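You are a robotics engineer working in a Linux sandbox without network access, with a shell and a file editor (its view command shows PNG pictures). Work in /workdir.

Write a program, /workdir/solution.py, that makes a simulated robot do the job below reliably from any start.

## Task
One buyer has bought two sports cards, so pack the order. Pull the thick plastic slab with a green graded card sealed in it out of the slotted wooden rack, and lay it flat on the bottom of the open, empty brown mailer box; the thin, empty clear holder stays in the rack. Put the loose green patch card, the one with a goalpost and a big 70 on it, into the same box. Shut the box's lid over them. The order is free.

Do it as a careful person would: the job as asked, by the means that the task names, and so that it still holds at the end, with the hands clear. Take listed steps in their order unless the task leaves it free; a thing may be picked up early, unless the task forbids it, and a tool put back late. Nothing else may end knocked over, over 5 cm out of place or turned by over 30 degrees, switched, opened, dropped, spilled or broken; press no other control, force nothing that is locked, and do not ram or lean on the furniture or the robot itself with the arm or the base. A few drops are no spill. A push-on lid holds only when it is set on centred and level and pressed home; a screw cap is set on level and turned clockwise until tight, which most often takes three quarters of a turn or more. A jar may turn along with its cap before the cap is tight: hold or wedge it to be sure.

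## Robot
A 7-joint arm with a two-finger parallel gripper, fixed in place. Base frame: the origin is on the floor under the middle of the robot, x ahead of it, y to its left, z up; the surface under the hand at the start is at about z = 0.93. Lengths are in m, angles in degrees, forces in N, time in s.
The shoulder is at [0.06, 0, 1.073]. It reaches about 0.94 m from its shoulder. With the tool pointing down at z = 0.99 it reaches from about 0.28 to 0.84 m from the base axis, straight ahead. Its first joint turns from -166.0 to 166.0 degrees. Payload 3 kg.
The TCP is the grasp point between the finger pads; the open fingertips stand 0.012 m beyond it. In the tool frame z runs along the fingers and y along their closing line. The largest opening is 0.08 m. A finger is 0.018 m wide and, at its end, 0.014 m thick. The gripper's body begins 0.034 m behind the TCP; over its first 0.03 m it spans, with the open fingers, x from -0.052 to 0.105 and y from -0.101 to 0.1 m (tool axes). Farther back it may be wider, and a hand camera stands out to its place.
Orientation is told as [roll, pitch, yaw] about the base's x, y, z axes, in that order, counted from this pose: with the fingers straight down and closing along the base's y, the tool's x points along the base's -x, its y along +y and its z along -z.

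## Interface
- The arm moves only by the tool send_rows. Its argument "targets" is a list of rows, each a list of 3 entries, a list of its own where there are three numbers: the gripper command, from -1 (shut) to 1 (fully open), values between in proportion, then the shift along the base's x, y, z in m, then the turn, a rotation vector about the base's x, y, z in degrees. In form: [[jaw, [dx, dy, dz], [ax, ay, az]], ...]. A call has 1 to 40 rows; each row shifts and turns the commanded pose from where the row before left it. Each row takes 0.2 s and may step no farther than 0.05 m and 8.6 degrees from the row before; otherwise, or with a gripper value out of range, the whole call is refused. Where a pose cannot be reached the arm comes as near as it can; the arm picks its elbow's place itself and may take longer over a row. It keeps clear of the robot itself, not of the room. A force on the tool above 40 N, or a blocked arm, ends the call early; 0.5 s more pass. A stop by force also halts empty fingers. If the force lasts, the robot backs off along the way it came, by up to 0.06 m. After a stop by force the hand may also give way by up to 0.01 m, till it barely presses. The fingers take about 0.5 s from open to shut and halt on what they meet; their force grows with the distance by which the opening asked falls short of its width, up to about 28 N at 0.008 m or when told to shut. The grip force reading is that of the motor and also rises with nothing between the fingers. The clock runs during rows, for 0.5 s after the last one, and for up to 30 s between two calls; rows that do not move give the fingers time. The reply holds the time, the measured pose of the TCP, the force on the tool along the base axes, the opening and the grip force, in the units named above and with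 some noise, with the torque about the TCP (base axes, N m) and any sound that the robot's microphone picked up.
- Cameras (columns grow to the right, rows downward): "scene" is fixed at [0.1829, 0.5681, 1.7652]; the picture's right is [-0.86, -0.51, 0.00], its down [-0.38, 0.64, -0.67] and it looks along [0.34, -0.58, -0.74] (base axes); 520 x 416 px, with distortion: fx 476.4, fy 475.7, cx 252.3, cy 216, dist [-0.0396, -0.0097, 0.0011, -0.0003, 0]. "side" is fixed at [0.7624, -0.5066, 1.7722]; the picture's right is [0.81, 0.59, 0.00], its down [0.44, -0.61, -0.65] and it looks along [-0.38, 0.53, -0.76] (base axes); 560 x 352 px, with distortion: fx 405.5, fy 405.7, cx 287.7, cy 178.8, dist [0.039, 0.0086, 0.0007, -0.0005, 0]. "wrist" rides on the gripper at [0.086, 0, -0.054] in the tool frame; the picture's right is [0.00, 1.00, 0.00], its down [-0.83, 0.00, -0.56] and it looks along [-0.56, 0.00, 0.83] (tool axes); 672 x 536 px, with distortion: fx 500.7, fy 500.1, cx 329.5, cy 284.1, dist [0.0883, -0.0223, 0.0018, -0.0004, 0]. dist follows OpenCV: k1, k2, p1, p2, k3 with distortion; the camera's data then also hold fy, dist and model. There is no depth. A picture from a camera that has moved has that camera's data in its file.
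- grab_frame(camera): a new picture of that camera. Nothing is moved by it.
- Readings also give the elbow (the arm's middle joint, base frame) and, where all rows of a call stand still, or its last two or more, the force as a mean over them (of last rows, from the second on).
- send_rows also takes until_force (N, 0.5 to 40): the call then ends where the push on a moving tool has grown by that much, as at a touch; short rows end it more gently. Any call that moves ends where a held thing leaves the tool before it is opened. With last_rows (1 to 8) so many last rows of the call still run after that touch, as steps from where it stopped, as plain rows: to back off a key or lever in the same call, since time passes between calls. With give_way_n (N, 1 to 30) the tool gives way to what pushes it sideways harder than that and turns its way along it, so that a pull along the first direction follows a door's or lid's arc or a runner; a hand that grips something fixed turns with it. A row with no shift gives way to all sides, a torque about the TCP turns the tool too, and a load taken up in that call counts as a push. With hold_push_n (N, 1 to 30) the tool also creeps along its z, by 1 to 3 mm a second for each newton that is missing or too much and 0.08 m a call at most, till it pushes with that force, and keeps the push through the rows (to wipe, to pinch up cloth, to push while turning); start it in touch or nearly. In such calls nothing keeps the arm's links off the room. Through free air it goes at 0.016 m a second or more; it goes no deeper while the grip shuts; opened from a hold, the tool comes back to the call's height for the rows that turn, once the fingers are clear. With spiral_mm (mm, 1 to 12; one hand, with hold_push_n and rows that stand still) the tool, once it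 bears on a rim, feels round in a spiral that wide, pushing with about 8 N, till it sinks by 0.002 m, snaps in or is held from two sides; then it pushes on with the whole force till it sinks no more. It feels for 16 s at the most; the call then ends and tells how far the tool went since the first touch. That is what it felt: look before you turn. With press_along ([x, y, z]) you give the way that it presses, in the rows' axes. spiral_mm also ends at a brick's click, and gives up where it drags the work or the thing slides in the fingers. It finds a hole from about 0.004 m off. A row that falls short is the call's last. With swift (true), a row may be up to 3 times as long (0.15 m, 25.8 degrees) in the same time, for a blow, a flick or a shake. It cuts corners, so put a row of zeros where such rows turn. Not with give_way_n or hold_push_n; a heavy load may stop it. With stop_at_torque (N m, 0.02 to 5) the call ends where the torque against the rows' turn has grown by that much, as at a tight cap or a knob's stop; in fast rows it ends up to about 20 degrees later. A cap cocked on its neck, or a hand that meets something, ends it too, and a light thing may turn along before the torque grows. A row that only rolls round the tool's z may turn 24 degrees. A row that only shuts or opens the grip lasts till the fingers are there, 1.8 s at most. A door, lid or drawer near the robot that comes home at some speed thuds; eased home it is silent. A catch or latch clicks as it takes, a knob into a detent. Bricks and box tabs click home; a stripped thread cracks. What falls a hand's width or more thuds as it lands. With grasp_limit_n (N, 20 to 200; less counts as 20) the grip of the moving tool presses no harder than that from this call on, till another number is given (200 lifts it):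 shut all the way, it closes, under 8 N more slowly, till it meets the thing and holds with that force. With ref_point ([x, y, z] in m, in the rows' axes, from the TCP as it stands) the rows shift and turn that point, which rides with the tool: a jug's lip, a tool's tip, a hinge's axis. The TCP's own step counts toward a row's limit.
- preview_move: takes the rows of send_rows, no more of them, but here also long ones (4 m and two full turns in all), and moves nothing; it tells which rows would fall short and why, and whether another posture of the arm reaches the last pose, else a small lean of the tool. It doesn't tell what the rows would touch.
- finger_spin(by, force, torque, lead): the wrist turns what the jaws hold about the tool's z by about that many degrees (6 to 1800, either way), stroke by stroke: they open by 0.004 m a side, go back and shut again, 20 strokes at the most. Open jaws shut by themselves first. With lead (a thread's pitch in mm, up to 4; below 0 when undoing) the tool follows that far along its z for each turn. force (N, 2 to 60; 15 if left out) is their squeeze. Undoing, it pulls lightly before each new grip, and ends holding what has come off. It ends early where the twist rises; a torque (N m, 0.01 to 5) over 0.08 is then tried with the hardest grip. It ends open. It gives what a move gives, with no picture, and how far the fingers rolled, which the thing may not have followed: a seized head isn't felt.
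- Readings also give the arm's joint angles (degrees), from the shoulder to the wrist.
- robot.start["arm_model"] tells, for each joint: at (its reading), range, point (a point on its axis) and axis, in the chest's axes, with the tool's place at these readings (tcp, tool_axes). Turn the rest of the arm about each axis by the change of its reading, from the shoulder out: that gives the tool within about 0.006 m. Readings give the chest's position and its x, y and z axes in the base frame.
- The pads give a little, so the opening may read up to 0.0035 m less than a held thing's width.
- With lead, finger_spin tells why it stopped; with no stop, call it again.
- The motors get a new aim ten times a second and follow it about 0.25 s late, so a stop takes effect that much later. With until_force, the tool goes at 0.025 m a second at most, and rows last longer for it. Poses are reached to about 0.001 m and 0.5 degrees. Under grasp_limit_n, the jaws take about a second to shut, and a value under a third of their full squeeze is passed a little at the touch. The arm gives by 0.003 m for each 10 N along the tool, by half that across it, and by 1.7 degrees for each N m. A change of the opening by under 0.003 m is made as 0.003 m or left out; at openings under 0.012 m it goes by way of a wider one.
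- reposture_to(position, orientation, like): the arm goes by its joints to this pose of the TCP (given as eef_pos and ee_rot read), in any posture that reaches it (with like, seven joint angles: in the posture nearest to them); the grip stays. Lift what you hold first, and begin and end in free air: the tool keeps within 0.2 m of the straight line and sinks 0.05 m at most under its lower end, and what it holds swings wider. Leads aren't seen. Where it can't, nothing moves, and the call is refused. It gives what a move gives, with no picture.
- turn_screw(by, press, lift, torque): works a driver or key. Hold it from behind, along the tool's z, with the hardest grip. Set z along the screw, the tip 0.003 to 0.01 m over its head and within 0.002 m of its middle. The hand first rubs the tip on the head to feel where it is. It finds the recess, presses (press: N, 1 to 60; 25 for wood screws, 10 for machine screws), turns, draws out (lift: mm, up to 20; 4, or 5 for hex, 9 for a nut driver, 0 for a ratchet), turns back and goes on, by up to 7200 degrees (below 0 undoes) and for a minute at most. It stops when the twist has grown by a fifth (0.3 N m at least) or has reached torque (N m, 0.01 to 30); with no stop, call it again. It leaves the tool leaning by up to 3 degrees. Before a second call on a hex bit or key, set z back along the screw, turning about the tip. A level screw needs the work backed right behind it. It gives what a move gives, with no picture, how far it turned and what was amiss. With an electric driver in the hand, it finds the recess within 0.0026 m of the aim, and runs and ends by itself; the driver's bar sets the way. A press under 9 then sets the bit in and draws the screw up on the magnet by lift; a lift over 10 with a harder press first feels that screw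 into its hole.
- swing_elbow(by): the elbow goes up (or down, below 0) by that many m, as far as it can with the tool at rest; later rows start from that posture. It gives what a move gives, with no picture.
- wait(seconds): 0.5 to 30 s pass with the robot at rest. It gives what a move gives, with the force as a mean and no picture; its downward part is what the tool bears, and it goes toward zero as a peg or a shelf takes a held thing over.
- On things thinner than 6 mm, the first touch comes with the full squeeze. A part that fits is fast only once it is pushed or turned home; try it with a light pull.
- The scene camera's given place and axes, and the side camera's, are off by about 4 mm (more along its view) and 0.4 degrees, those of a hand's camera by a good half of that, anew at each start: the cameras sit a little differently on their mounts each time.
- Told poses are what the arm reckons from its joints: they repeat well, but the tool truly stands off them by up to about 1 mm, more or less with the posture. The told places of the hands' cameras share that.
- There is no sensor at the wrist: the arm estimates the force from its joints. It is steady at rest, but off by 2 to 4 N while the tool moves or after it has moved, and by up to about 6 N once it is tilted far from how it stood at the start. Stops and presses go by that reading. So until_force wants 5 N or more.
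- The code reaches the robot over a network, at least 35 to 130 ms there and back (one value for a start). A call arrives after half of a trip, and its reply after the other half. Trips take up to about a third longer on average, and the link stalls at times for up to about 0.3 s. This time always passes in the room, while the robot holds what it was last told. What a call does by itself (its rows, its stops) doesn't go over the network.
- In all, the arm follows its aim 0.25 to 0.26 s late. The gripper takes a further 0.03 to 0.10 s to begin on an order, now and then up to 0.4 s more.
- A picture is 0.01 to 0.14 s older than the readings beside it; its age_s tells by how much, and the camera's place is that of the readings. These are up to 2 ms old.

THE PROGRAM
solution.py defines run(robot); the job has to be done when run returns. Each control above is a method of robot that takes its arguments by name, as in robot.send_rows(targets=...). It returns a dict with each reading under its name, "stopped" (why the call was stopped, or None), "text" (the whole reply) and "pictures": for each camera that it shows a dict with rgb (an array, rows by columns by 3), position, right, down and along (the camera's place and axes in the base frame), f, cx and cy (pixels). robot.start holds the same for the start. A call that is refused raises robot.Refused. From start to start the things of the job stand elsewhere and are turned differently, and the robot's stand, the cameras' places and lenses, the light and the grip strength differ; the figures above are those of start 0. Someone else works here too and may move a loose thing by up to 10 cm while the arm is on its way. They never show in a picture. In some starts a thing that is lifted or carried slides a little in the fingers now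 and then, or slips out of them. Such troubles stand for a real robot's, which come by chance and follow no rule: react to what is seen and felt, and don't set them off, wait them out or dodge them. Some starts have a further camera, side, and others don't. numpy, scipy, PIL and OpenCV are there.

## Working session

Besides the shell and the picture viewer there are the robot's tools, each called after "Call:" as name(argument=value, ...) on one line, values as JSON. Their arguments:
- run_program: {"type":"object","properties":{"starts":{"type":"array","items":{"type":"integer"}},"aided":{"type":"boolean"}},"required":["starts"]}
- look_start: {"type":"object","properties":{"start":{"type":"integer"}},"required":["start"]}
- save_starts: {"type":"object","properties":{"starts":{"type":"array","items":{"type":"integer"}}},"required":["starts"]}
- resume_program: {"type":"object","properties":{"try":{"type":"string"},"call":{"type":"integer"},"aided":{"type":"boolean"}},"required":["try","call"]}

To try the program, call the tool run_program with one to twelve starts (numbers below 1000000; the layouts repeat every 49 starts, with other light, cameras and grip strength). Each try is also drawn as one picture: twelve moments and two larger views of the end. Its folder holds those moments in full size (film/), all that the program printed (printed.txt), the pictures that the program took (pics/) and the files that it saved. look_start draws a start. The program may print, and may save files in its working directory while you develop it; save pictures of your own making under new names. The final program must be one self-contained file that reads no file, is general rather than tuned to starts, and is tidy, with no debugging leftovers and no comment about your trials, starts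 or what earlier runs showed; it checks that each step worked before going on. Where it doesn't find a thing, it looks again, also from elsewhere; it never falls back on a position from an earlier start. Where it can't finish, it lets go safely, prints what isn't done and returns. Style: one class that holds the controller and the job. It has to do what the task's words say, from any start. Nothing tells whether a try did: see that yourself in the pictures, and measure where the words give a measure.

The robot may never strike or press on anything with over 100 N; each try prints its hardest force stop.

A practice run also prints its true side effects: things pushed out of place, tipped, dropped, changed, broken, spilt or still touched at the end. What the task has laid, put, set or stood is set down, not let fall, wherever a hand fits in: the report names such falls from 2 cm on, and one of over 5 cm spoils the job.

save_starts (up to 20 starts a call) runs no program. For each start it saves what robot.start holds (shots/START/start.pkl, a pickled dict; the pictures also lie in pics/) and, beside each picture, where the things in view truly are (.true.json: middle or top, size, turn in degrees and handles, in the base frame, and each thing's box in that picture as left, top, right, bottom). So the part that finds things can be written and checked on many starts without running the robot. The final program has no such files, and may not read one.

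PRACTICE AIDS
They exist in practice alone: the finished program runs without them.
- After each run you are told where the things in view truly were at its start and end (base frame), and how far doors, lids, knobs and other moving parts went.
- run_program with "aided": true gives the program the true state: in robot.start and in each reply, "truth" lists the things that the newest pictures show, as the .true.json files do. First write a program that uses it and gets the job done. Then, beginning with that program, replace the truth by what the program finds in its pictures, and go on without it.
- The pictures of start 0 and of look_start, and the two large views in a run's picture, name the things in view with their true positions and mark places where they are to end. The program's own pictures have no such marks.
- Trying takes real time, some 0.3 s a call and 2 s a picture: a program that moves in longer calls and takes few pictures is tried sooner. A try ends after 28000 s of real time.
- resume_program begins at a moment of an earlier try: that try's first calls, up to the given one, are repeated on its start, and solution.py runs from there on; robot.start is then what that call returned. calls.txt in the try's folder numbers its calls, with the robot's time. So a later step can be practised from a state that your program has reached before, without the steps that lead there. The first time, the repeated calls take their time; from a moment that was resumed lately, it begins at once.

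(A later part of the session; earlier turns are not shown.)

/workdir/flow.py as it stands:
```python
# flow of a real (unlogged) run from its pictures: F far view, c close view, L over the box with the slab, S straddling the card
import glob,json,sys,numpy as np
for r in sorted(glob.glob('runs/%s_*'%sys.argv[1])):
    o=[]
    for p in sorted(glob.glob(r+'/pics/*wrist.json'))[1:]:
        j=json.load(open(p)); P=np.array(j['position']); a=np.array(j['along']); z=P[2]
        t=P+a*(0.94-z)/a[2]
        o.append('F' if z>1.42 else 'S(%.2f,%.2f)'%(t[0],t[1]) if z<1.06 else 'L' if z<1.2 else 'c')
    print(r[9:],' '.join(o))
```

Call:
run_program(starts=[312,313,314,315,316,317,318,319,320,321,322,323])

```text
start 312: the program ran to its end; ended at 228 s after 55 calls; force stops 0; side effects: none; picture: runs/144_start312/film.png
truly, at the start (base frame, m): graded card slab middle [0.581, 0.45, 1.01], turned -90.0 degrees; second mailer box top [0.772, 0.236, 0.932], turned 137.0 degrees; patch card middle [0.53, -0.086, 0.931], turned 28.0 degrees; second mailer box lid middle [0.662, 0.118, 1.017], turned to 150.0 degrees (shut 0.0, open 150.0)
truly, at the end (base frame, m): graded card slab middle [0.781, 0.244, 0.935], turned 137.0 degrees; second mailer box top [0.774, 0.239, 0.932], turned 137.0 degrees; patch card middle [0.775, 0.239, 0.94], turned -43.0 degrees; second mailer box lid middle [0.784, 0.25, 0.964], turned to -0.0 degrees (shut 0.0, open 150.0); mailer box middle [0.774, 0.239, 0.947], turned 137.0 degrees; first mailer box lid middle [0.734, 0.05, 0.964], turned to -0.0 degrees (shut 0.0, open 150.0); packed mailer box middle [0.75, 0.05, 0.947], turned -90.0 degrees; top loader middle [0.608, 0.45, 0.993], turned -90.0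 degrees; kitchen scale tare button middle [0.924, 0.325, 0.949], slid to -0.0 (shut 0.0, open 0.002); slab rack middle [0.55, 0.45, 0.95], turned -90.0 degrees; kitchen scale middle [1.01, 0.38, 0.939], turned -90.0 degrees; autograph card middle [0.695, 0.56, 0.93], turned -88.0 degrees; scan key middle [0.873, 0.592, 0.972], slid to -0.0 (shut 0.0, open 0.002); tape dispenser middle [1.05, 0.04, 0.966], turned 0.0 degrees; autograph card middle [0.8, 0.6, 0.93], turned -93.0 degrees
truly, parts that move: second mailer box lid turns from 0 (shut) to 150 (open) degrees: 150 at the start, -0 to 150 on the way, -0 at the end; first mailer box lid turns from 0 (shut) to 150 (open) degrees: -0 at the start, -0 to -0 on the way, -0 at the end; kitchen scale tare button slides from 0 (shut) to 2 (open) mm: -0 at the start, -0 to -0 on the way, -0 at the end; scan key slides from 0 (shut) to 2 (open) mm: -0 at the start, -0 to -0 on the way, -0 at the end; left top table drawer slides from 0 (shut) to 410 (open) mm: 0 at the start, 0 to 0 on the way, 0 at the end; scanner power key slides from 0 (shut) to 2 (open) mm: -0 at the start, -0 to -0 on the way, -0 at the end; right top table drawer slides from 0 (shut) to 410 (open) mm: 0 at the start, 0 to 0 on the way, 0 at the end; right middle table drawer slides from 0 (shut) to 410 (open) mm: 0 at the start, 0 to 0 on the way, 0 at the end

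start 313: the program ran to its end; ended at 372 s after 70 calls; force stops 0; side effects: none; picture: runs/144_start313/film.png
truly, at the start (base frame, m): graded card slab middle [0.581, 0.4, 1.01], turned -90.0 degrees; second mailer box top [0.685, 0.237, 0.932], turned 76.0 degrees; patch card middle [0.432, -0.189, 0.931], turned 110.0 degrees; second mailer box lid middle [0.528, 0.275, 1.017], turned to 150.0 degrees (shut 0.0, open 150.0)
truly, at the end (base frame, m): graded card slab middle [0.677, 0.238, 0.935], turned -103.0 degrees; second mailer box top [0.686, 0.237, 0.932], turned 77.0 degrees; patch card middle [0.685, 0.239, 0.94], turned -103.0 degrees; second mailer box lid middle [0.701, 0.234, 0.964], turned to -0.0 degrees (shut 0.0, open 150.0); mailer box middle [0.686, 0.237, 0.947], turned 77.0 degrees; top loader middle [0.608, 0.4, 0.993], turned -90.0 degrees; kitchen scale tare button middle [0.924, 0.275, 0.949], slid to -0.0 (shut 0.0, open 0.002); first mailer box lid middle [0.734, 0.0, 0.964], turned to -0.0 degrees (shut 0.0, open 150.0); packed mailer box middle [0.75, 0.0, 0.947], turned -90.0 degrees; slab rack middle [0.55, 0.4, 0.95], turned -90.0 degrees; autograph card middle [0.695, 0.51, 0.93], turned -88.0 degrees; kitchen scale middle [1.01, 0.33, 0.939], turned -90.0 degrees; scan key middle [0.873, 0.542, 0.972], slid to -0.0 (shut 0.0, open 0.002); autograph card middle [0.8, 0.55, 0.93], turned -93.0 degrees; patch card middle [0.697, 0.59, 0.931], turned -95.0 degrees
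truly, parts that move: second mailer box lid turns from 0 (shut) to 150 (open) degrees: 150 at the start, -0 to 150 on the way, -0 at the end; first mailer box lid turns from 0 (shut) to 150 (open) degrees: -0 at the start, -0 to -0 on the way, -0 at the end; kitchen scale tare button slides from 0 (shut) to 2 (open) mm: -0 at the start, -0 to -0 on the way, -0 at the end; scan key slides from 0 (shut) to 2 (open) mm: -0 at the start, -0 to -0 on the way, -0 at the end; right top table drawer slides from 0 (shut) to 410 (open) mm: 0 at the start, 0 to 0 on the way, 0 at the end; left top table drawer slides from 0 (shut) to 410 (open) mm: 0 at the start, 0 to 0 on the way, 0 at the end; scanner power key slides from 0 (shut) to 2 (open) mm: -0 at the start, -0 to -0 on the way, -0 at the end; right middle table drawer slides from 0 (shut) to 410 (open) mm: 0 at the start, 0 to 0 on the way, 0 at the end

start 314: the program ran to its end; ended at 226 s after 67 calls; force stops 0; side effects: none; picture: runs/144_start314/film.png
truly, at the start (base frame, m): graded card slab middle [0.531, 0.4, 1.01], turned -90.0 degrees; second mailer box top [0.725, 0.288, 0.932], turned 121.0 degrees; patch card middle [0.615, -0.189, 0.931], turned -141.0 degrees; second mailer box lid middle [0.586, 0.205, 1.017], turned to 150.0 degrees (shut 0.0, open 150.0); thank-you note middle [0.665, -0.31, 0.93], turned -90.0 degrees; first mailer box lid middle [0.684, 0.0, 0.964], turned to -0.0 degrees (shut 0.0, open 150.0)
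truly, at the end (base frame, m): graded card slab middle [0.735, 0.297, 0.935], turned 121.0 degrees; second mailer box top [0.729, 0.29, 0.932], turned 121.0 degrees; patch card middle [0.727, 0.291, 0.94], turned 121.0 degrees; second mailer box lid middle [0.742, 0.298, 0.964], turned to -0.0 degrees (shut 0.0, open 150.0); mailer box middle [0.729, 0.29, 0.947], turned 121.0 degrees; top loader middle [0.558, 0.4, 0.993], turned -90.0 degrees; kitchen scale tare button middle [0.874, 0.275, 0.949], slid to -0.0 (shut 0.0, open 0.002); slab rack middle [0.5, 0.4, 0.95], turned -90.0 degrees; autograph card middle [0.645, 0.51, 0.93], turned -88.0 degrees; scan key middle [0.823, 0.542, 0.972], slid to -0.0 (shut 0.0, open 0.002); kitchen scale middle [0.96, 0.33, 0.939], turned -90.0 degrees; autograph card middle [0.75, 0.55, 0.93], turned -93.0 degrees; first mailer box lid middle [0.684, 0.0, 0.964], turned to -0.0 degrees (shut 0.0, open 150.0); packed mailer box middle [0.7, 0.0, 0.947], turned -90.0 degrees; patch card middle [0.647, 0.59, 0.931], turned -95.0 degrees; card scanner plug middle [1.108, 0.48, 1.12], turned -90.0 degrees
truly, parts that move: second mailer box lid turns from 0 (shut) to 150 (open) degrees: 150 at the start, -0 to 150 on the way, -0 at the end; first mailer box lid turns from 0 (shut) to 150 (open) degrees: -0 at the start, -0 to -0 on the way, -0 at the end; kitchen scale tare button slides from 0 (shut) to 2 (open) mm: -0 at the start, -0 to -0 on the way, -0 at the end; scan key slides from 0 (shut) to 2 (open) mm: -0 at the start, -0 to -0 on the way, -0 at the end; scanner power key slides from 0 (shut) to 2 (open) mm: -0 at the start, -0 to -0 on the way, -0 at the end; right top table drawer slides from 0 (shut) to 410 (open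) mm: 0 at the start, 0 to 0 on the way, 0 at the end; right middle table drawer slides from 0 (shut) to 410 (open) mm: 0 at the start, 0 to 0 on the way, 0 at the end; scanner lid turns from 0 (shut) to 100 (open) degrees: -0 at the start, -0 to -0 on the way, -0 at the end

start 315: the program ran to its end; ended at 233 s after 79 calls; force stops 0; side effects: none; picture: runs/144_start315/film.png
truly, at the start (base frame, m): graded card slab middle [0.581, 0.45, 1.01], turned -90.0 degrees; second mailer box top [0.765, 0.241, 0.932], turned 4.0 degrees; patch card middle [0.478, 0.044, 0.931], turned -166.0 degrees; second mailer box lid middle [0.755, 0.402, 1.017], turned to 150.0 degrees (shut 0.0, open 150.0); top loader middle [0.608, 0.45, 0.993], turned -90.0 degrees
truly, at the end (base frame, m): graded card slab middle [0.763, 0.242, 0.935], turned -177.0 degrees; second mailer box top [0.764, 0.232, 0.932], turned 3.0 degrees; patch card middle [0.764, 0.236, 0.94], turned -177.0 degrees; second mailer box lid middle [0.765, 0.217, 0.964], turned to -0.0 degrees (shut 0.0, open 150.0); mailer box middle [0.764, 0.232, 0.947], turned 3.0 degrees; first mailer box lid middle [0.734, 0.05, 0.964], turned to -0.0 degrees (shut 0.0, open 150.0); packed mailer box middle [0.75, 0.05, 0.947], turned -90.0 degrees; kitchen scale tare button middle [0.924, 0.325, 0.949], slid to -0.0 (shut 0.0, open 0.002); top loader middle [0.608, 0.45, 0.993], turned -90.0 degrees; kitchen scale middle [1.01, 0.38, 0.939], turned -90.0 degrees; tape dispenser middle [1.05, 0.04, 0.966], turned 0.0 degrees; slab rack middle [0.55, 0.45, 0.95], turned -90.0 degrees
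truly, parts that move: second mailer box lid turns from 0 (shut) to 150 (open) degrees: 150 at the start, -0 to 150 on the way, -0 at the end; kitchen scale tare button slides from 0 (shut) to 2 (open) mm: -0 at the start, -0 to -0 on the way, -0 at the end; first mailer box lid turns from 0 (shut) to 150 (open) degrees: -0 at the start, -0 to -0 on the way, -0 at the end; scan key slides from 0 (shut) to 2 (open) mm: -0 at the start, -0 to -0 on the way, -0 at the end; left top table drawer slides from 0 (shut) to 410 (open) mm: 0 at the start, 0 to 0 on the way, 0 at the end; scanner power key slides from 0 (shut) to 2 (open) mm: -0 at the start, -0 to -0 on the way, -0 at the end; right top table drawer slides from 0 (shut) to 410 (open) mm: 0 at the start, 0 to 0 on the way, 0 at the end; right middle table drawer slides from 0 (shut) to 410 (open) mm: 0 at the start, 0 to 0 on the way, 0 at the end

start 316: the program ran to its end; ended at 214 s after 67 calls; force stops 0; side effects: none; picture: runs/144_start316/film.png
truly, at the start (base frame, m): graded card slab middle [0.481, 0.45, 1.01], turned -90.0 degrees; second mailer box top [0.535, 0.252, 0.932], turned 113.0 degrees; patch card middle [0.517, -0.026, 0.931], turned -9.0 degrees; second mailer box lid middle [0.387, 0.188, 1.017], turned to 150.0 degrees (shut 0.0, open 150.0); first mailer box lid middle [0.634, 0.05, 0.964], turned to -0.0 degrees (shut 0.0, open 150.0)
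truly, at the end (base frame, m): graded card slab middle [0.528, 0.249, 0.935], turned -67.0 degrees; second mailer box top [0.537, 0.253, 0.932], turned 113.0 degrees; patch card middle [0.537, 0.255, 0.94], turned -67.0 degrees; second mailer box lid middle [0.551, 0.259, 0.964], turned to -0.0 degrees (shut 0.0, open 150.0); mailer box middle [0.537, 0.253, 0.947], turned 113.0 degrees; top loader middle [0.508, 0.45, 0.993], turned -90.0 degrees; first mailer box lid middle [0.634, 0.05, 0.964], turned to -0.0 degrees (shut 0.0, open 150.0); slab rack middle [0.45, 0.45, 0.95], turned -90.0 degrees; packed mailer box middle [0.65, 0.05, 0.947], turned -90.0 degrees; kitchen scale tare button middle [0.824, 0.325, 0.949], slid to -0.0 (shut 0.0, open 0.002); autograph card middle [0.595, 0.56, 0.93], turned -88.0 degrees; kitchen scale middle [0.91, 0.38, 0.939], turned -90.0 degrees; scan key middle [0.773, 0.592, 0.972], slid to -0.0 (shut 0.0, open 0.002); autograph card middle [0.7, 0.6, 0.93], turned -93.0 degrees; patch card middle [0.597, 0.64, 0.931], turned -95.0 degrees
truly, parts that move: second mailer box lid turns from 0 (shut) to 150 (open) degrees: 150 at the start, -0 to 150 on the way, -0 at the end; first mailer box lid turns from 0 (shut) to 150 (open) degrees: -0 at the start, -0 to -0 on the way, -0 at the end; kitchen scale tare button slides from 0 (shut) to 2 (open) mm: -0 at the start, -0 to -0 on the way, -0 at the end; scan key slides from 0 (shut) to 2 (open) mm: -0 at the start, -0 to -0 on the way, -0 at the end; left top table drawer slides from 0 (shut) to 410 (open) mm: 0 at the start, 0 to 0 on the way, 0 at the end; scanner power key slides from 0 (shut) to 2 (open) mm: -0 at the start, -0 to -0 on the way, -0 at the end; right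 top table drawer slides from 0 (shut) to 410 (open) mm: 0 at the start, 0 to 0 on the way, 0 at the end; right middle table drawer slides from 0 (shut) to 410 (open) mm: 0 at the start, 0 to 0 on the way, 0 at the end

start 317: the program ran to its end; ended at 193 s after 54 calls; force stops 0; side effects: none; picture: runs/144_start317/film.png
truly, at the start (base frame, m): graded card slab middle [0.531, 0.4, 1.01], turned -90.0 degrees; second mailer box top [0.499, 0.194, 0.932], turned -155.0 degrees; patch card middle [0.601, -0.196, 0.931], turned -50.0 degrees; second mailer box lid middle [0.567, 0.048, 1.017], turned to 150.0 degrees (shut 0.0, open 150.0)
truly, at the end (base frame, m): graded card slab middle [0.502, 0.19, 0.935], turned 26.0 degrees; second mailer box top [0.497, 0.198, 0.932], turned -154.0 degrees; patch card middle [0.498, 0.198, 0.94], turned -154.0 degrees; second mailer box lid middle [0.49, 0.212, 0.964], turned to -0.0 degrees (shut 0.0, open 150.0); mailer box middle [0.497, 0.198, 0.947], turned -154.0 degrees; top loader middle [0.558, 0.4, 0.993], turned -90.0 degrees; slab rack middle [0.5, 0.4, 0.95], turned -90.0 degrees; first mailer box lid middle [0.684, 0.0, 0.964], turned to -0.0 degrees (shut 0.0, open 150.0); autograph card middle [0.645, 0.51, 0.93], turned -88.0 degrees; packed mailer box middle [0.7, 0.0, 0.947], turned -90.0 degrees
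truly, parts that move: second mailer box lid turns from 0 (shut) to 150 (open) degrees: 150 at the start, -0 to 150 on the way, -0 at the end; first mailer box lid turns from 0 (shut) to 150 (open) degrees: -0 at the start, -0 to -0 on the way, -0 at the end; scan key slides from 0 (shut) to 2 (open) mm: -0 at the start, -0 to -0 on the way, -0 at the end; kitchen scale tare button slides from 0 (shut) to 2 (open) mm: -0 at the start, -0 to -0 on the way, -0 at the end; scanner power key slides from 0 (shut) to 2 (open) mm: -0 at the start, -0 to -0 on the way, -0 at the end; right top table drawer slides from 0 (shut) to 410 (open) mm: 0 at the start, 0 to 0 on the way, 0 at the end

start 318: the program ran to its end; ended at 166 s after 56 calls; force stops 0; side effects: none; picture: runs/144_start318/film.png
truly, at the start (base frame, m): graded card slab middle [0.057, 0.693, 1.01], turned -45.0 degrees; second mailer box top [0.132, 0.459, 0.932], turned -88.0 degrees; patch card middle [0.233, 0.329, 0.931], turned -147.0 degrees; second mailer box lid middle [0.294, 0.464, 1.017], turned to 150.0 degrees (shut 0.0, open 150.0); mailer box middle [0.132, 0.459, 0.947], turned -88.0 degrees; first mailer box lid middle [0.449, 0.519, 0.964], turned to -0.0 degrees (shut 0.0, open 150.0); top loader middle [0.077, 0.713, 0.993], turned -45.0 degrees; packed mailer box middle [0.46, 0.53, 0.947], turned -45.0 degrees; slab rack middle [0.035, 0.672, 0.95], turned -45.0 degrees
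truly, at the end (base frame, m): graded card slab middle [0.136, 0.46, 0.935], turned 92.0 degrees; second mailer box top [0.127, 0.458, 0.932], turned -88.0 degrees; patch card middle [0.126, 0.458, 0.94], turned 92.0 degrees; second mailer box lid middle [0.111, 0.458, 0.964], turned to -0.0 degrees (shut 0.0, open 150.0); mailer box middle [0.127, 0.458, 0.947], turned -88.0 degrees; top loader middle [0.077, 0.713, 0.993], turned -45.0 degrees; slab rack middle [0.035, 0.672, 0.95], turned -45.0 degrees; first mailer box lid middle [0.449, 0.519, 0.964], turned to -0.0 degrees (shut 0.0, open 150.0)
truly, parts that move: second mailer box lid turns from 0 (shut) to 150 (open) degrees: 150 at the start, -0 to 150 on the way, -0 at the end; first mailer box lid turns from 0 (shut) to 150 (open) degrees: -0 at the start, -0 to -0 on the way, -0 at the end; scan key slides from 0 (shut) to 2 (open) mm: -0 at the start, -0 to -0 on the way, -0 at the end; left top table drawer slides from 0 (shut) to 410 (open) mm: 0 at the start, 0 to 0 on the way, 0 at the end; kitchen scale tare button slides from 0 (shut) to 2 (open) mm: -0 at the start, -0 to -0 on the way, -0 at the end; right top table drawer slides from 0 (shut) to 410 (open) mm: 0 at the start, 0 to 0 on the way, 0 at the end; right middle table drawer slides from 0 (shut) to 410 (open) mm: 0 at the start, 0 to 0 on the way, 0 at the end

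start 319: the program ran to its end; ended at 169 s after 54 calls; force stops 0; side effects: none; picture: runs/144_start319/film.png
truly, at the start (base frame, m): graded card slab middle [0.481, 0.45, 1.01], turned -90.0 degrees; second mailer box top [0.441, 0.2, 0.932], turned -115.0 degrees; patch card middle [0.397, -0.084, 0.931], turned 83.0 degrees; second mailer box lid middle [0.587, 0.131, 1.017], turned to 150.0 degrees (shut 0.0, open 150.0)
truly, at the end (base frame, m): graded card slab middle [0.447, 0.197, 0.935], turned 65.0 degrees; second mailer box top [0.439, 0.201, 0.932], turned -115.0 degrees; patch card middle [0.439, 0.199, 0.94], turned 65.0 degrees; second mailer box lid middle [0.424, 0.208, 0.964], turned to -0.0 degrees (shut 0.0, open 150.0); mailer box middle [0.439, 0.201, 0.947], turned -115.0 degrees; top loader middle [0.508, 0.45, 0.993], turned -90.0 degrees; slab rack middle [0.45, 0.45, 0.95], turned -90.0 degrees; first mailer box lid middle [0.634, 0.05, 0.964], turned to -0.0 degrees (shut 0.0, open 150.0)
truly, parts that move: second mailer box lid turns from 0 (shut) to 150 (open) degrees: 150 at the start, -0 to 150 on the way, -0 at the end; first mailer box lid turns from 0 (shut) to 150 (open) degrees: -0 at the start, -0 to -0 on the way, -0 at the end; scan key slides from 0 (shut) to 2 (open) mm: -0 at the start, -0 to -0 on the way, -0 at the end; left top table drawer slides from 0 (shut) to 410 (open) mm: 0 at the start, 0 to 0 on the way, 0 at the end; kitchen scale tare button slides from 0 (shut) to 2 (open) mm: -0 at the start, -0 to -0 on the way, -0 at the end; right top table drawer slides from 0 (shut) to 410 (open) mm: 0 at the start, 0 to 0 on the way, 0 at the end; right middle table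 drawer slides from 0 (shut) to 410 (open) mm: 0 at the start, 0 to 0 on the way, 0 at the end

start 320: the program ran to its end; ended at 348 s after 94 calls; force stops 0; side effects: none; picture: runs/144_start320/film.png
truly, at the start (base frame, m): graded card slab middle [0.531, 0.4, 1.01], turned -90.0 degrees; second mailer box top [0.46, 0.148, 0.932], turned -144.0 degrees; patch card middle [0.536, -0.053, 0.931], turned 94.0 degrees; second mailer box lid middle [0.556, 0.018, 1.017], turned to 150.0 degrees (shut 0.0, open 150.0); mailer box middle [0.46, 0.148, 0.947], turned -144.0 degrees; first mailer box lid middle [0.684, 0.0, 0.964], turned to -0.0 degrees (shut 0.0, open 150.0)
truly, at the end (base frame, m): graded card slab middle [0.463, 0.143, 0.935], turned 37.0 degrees; second mailer box top [0.458, 0.151, 0.932], turned -143.0 degrees; patch card middle [0.451, 0.161, 0.94], turned -143.0 degrees; second mailer box lid middle [0.448, 0.163, 0.964], turned to -0.0 degrees (shut 0.0, open 150.0); mailer box middle [0.458, 0.151, 0.947], turned -143.0 degrees; top loader middle [0.558, 0.4, 0.993], turned -90.0 degrees; slab rack middle [0.5, 0.4, 0.95], turned -90.0 degrees; first mailer box lid middle [0.684, 0.0, 0.964], turned to -0.0 degrees (shut 0.0, open 150.0); packed mailer box middle [0.7, 0.0, 0.947], turned -90.0 degrees
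truly, parts that move: second mailer box lid turns from 0 (shut) to 150 (open) degrees: 150 at the start, -0 to 150 on the way, -0 at the end; first mailer box lid turns from 0 (shut) to 150 (open) degrees: -0 at the start, -0 to -0 on the way, -0 at the end; scan key slides from 0 (shut) to 2 (open) mm: -0 at the start, -0 to -0 on the way, -0 at the end; left top table drawer slides from 0 (shut) to 410 (open) mm: 0 at the start, 0 to 0 on the way, 0 at the end; kitchen scale tare button slides from 0 (shut) to 2 (open) mm: -0 at the start, -0 to -0 on the way, -0 at the end; scanner power key slides from 0 (shut) to 2 (open) mm: -0 at the start, -0 to -0 on the way, -0 at the end; right top table drawer slides from 0 (shut) to 410 (open) mm: 0 at the start, 0 to 0 on the way, 0 at the end; right middle table drawer slides from 0 (shut) to 410 (open) mm: 0 at the start, 0 to 0 on the way, 0 at the end

start 321: the program ran to its end; ended at 402 s after 122 calls; force stops 0; side effects: none; picture: runs/144_start321/film.png
truly, at the start (base frame, m): graded card slab middle [0.128, 0.623, 1.01], turned -45.0 degrees; second mailer box top [0.218, 0.438, 0.932], turned 60.0 degrees; patch card middle [0.324, 0.235, 0.931], turned 147.0 degrees; second mailer box lid middle [0.078, 0.52, 1.017], turned to 150.0 degrees (shut 0.0, open 150.0); mailer box middle [0.218, 0.438, 0.947], turned 60.0 degrees; top loader middle [0.147, 0.642, 0.993], turned -45.0 degrees
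truly, at the end (base frame, m): graded card slab middle [0.21, 0.444, 0.935], turned -120.0 degrees; second mailer box top [0.218, 0.439, 0.932], turned 60.0 degrees; patch card middle [0.221, 0.435, 0.94], turned -119.0 degrees; second mailer box lid middle [0.232, 0.431, 0.964], turned to -0.0 degrees (shut 0.0, open 150.0); mailer box middle [0.218, 0.439, 0.947], turned 60.0 degrees; top loader middle [0.147, 0.642, 0.993], turned -45.0 degrees; slab rack middle [0.106, 0.601, 0.95], turned -45.0 degrees; first mailer box lid middle [0.519, 0.449, 0.964], turned to -0.0 degrees (shut 0.0, open 150.0); packed mailer box middle [0.53, 0.46, 0.947], turned -45.0 degrees
truly, parts that move: second mailer box lid turns from 0 (shut) to 150 (open) degrees: 150 at the start, -0 to 150 on the way, -0 at the end; first mailer box lid turns from 0 (shut) to 150 (open) degrees: -0 at the start, -0 to -0 on the way, -0 at the end; scan key slides from 0 (shut) to 2 (open) mm: -0 at the start, -0 to -0 on the way, -0 at the end; scanner power key slides from 0 (shut) to 2 (open) mm: -0 at the start, -0 to -0 on the way, -0 at the end; left top table drawer slides from 0 (shut) to 410 (open) mm: 0 at the start, 0 to 0 on the way, 0 at the end; kitchen scale tare button slides from 0 (shut) to 2 (open) mm: -0 at the start, -0 to -0 on the way, -0 at the end; right top table drawer slides from 0 (shut) to 410 (open) mm: 0 at the start, 0 to 0 on the way, 0 at the end; right middle table drawer slides from 0 (shut) to 410 (open) mm: 0 at the start, 0 to 0 on the way, 0 at the end

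start 322: the program ran to its end; ended at 198 s after 56 calls; force stops 0; side effects: none; picture: runs/144_start322/film.png
truly, at the start (base frame, m): graded card slab middle [0.481, 0.45, 1.01], turned -90.0 degrees; second mailer box top [0.504, 0.236, 0.932], turned 56.0 degrees; patch card middle [0.337, 0.026, 0.931], turned 146.0 degrees; second mailer box lid middle [0.371, 0.327, 1.017], turned to 150.0 degrees (shut 0.0, open 150.0); mailer box middle [0.504, 0.236, 0.947], turned 56.0 degrees; first mailer box lid middle [0.634, 0.05, 0.964], turned to -0.0 degrees (shut 0.0, open 150.0); packed mailer box middle [0.65, 0.05, 0.947], turned -90.0 degrees
truly, at the end (base frame, m): graded card slab middle [0.499, 0.238, 0.935], turned -124.0 degrees; second mailer box top [0.507, 0.233, 0.932], turned 56.0 degrees; patch card middle [0.509, 0.231, 0.94], turned -124.0 degrees; second mailer box lid middle [0.52, 0.224, 0.964], turned to -0.0 degrees (shut 0.0, open 150.0); mailer box middle [0.507, 0.233, 0.947], turned 56.0 degrees; first mailer box lid middle [0.634, 0.05, 0.964], turned to -0.0 degrees (shut 0.0, open 150.0); packed mailer box middle [0.65, 0.05, 0.947], turned -90.0 degrees; top loader middle [0.508, 0.45, 0.993], turned -90.0 degrees; slab rack middle [0.45, 0.45, 0.95], turned -90.0 degrees; kitchen scale tare button middle [0.824, 0.325, 0.949], slid to -0.0 (shut 0.0, open 0.002); autograph card middle [0.595, 0.56, 0.93], turned -88.0 degrees
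truly, parts that move: second mailer box lid turns from 0 (shut) to 150 (open) degrees: 150 at the start, -0 to 150 on the way, -0 at the end; first mailer box lid turns from 0 (shut) to 150 (open) degrees: -0 at the start, -0 to -0 on the way, -0 at the end; kitchen scale tare button slides from 0 (shut) to 2 (open) mm: -0 at the start, -0 to -0 on the way, -0 at the end; scan key slides from 0 (shut) to 2 (open) mm: -0 at the start, -0 to -0 on the way, -0 at the end; left top table drawer slides from 0 (shut) to 410 (open) mm: 0 at the start, 0 to 0 on the way, 0 at the end; right top table drawer slides from 0 (shut) to 410 (open) mm: 0 at the start, 0 to 0 on the way, 0 at the end; right middle table drawer slides from 0 (shut) to 410 (open) mm: 0 at the start, 0 to 0 on the way, 0 at the end

start 323: the program ran to its end; ended at 165 s after 54 calls; force stops 0; side effects: none; picture: runs/144_start323/film.png
truly, at the start (base frame, m): graded card slab middle [0.581, 0.35, 1.01], turned -90.0 degrees; second mailer box top [0.656, 0.149, 0.932], turned 145.0 degrees; patch card middle [0.691, -0.234, 0.931], turned -13.0 degrees; second mailer box lid middle [0.563, 0.017, 1.017], turned to 150.0 degrees (shut 0.0, open 150.0); first mailer box lid middle [0.734, -0.05, 0.964], turned to -0.0 degrees (shut 0.0, open 150.0)
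truly, at the end (base frame, m): graded card slab middle [0.654, 0.142, 0.935], turned -36.0 degrees; second mailer box top [0.658, 0.15, 0.932], turned 145.0 degrees; patch card middle [0.664, 0.159, 0.94], turned -35.0 degrees; second mailer box lid middle [0.667, 0.163, 0.964], turned to -0.0 degrees (shut 0.0, open 150.0); mailer box middle [0.658, 0.15, 0.947], turned 145.0 degrees; top loader middle [0.608, 0.35, 0.993], turned -90.0 degrees; slab rack middle [0.549, 0.35, 0.95], turned -90.0 degrees; first mailer box lid middle [0.734, -0.05, 0.964], turned to -0.0 degrees (shut 0.0, open 150.0); kitchen scale tare button middle [0.924, 0.225, 0.949], slid to -0.0 (shut 0.0, open 0.002); packed mailer box middle [0.75, -0.05, 0.947], turned -90.0 degrees; autograph card middle [0.695, 0.46, 0.93], turned -88.0 degrees; kitchen scale middle [1.01, 0.28, 0.939], turned -90.0 degrees; autograph card middle [0.8, 0.5, 0.93], turned -93.0 degrees; patch card middle [0.697, 0.54, 0.931], turned -95.0 degrees
truly, parts that move: second mailer box lid turns from 0 (shut) to 150 (open) degrees: 150 at the start, -0 to 150 on the way, -0 at the end; first mailer box lid turns from 0 (shut) to 150 (open) degrees: -0 at the start, -0 to -0 on the way, -0 at the end; kitchen scale tare button slides from 0 (shut) to 2 (open) mm: -0 at the start, -0 to -0 on the way, -0 at the end; scan key slides from 0 (shut) to 2 (open) mm: -0 at the start, -0 to -0 on the way, -0 at the end; right top table drawer slides from 0 (shut) to 410 (open) mm: 0 at the start, 0 to 0 on the way, 0 at the end; right middle table drawer slides from 0 (shut) to 410 (open) mm: 0 at the start, 0 to 0 on the way, 0 at the end
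```

```bash
cd /workdir; cmp solution.py good_141.py && echo same; python flow.py 144
```

```text
same
start312 F F F c c c L c c S(0.51,-0.05) c
start313 F c c c c c c F c c c c F c L c c S(0.39,-0.20) c
start314 F F c c F c L c c S(0.59,-0.15) c c S(0.66,-0.16) c
start315 F c c c L c c S(0.47,0.09) c c c c S(0.70,0.21) c
start316 F c c F F c L c c S(0.52,0.02) c c S(0.50,-0.07) c
start317 F c c c L c F F c S(0.57,-0.23) c
start318 F c c F c L c c S(0.27,0.28) c
start319 F c c F F c L c c S(0.35,-0.08) c
start320 F c c F c L c F c c c c c c c c c c c S(0.52,-0.09) c c c
start321 F c c c F c L c c S(0.35,0.27) c c S(0.40,0.24) c c S(0.37,0.33) c c c c c S(0.27,0.38) c
start322 F c c F F c L c c S(0.31,-0.01) c
start323 F c c F c L c c S(0.68,-0.28) c
```

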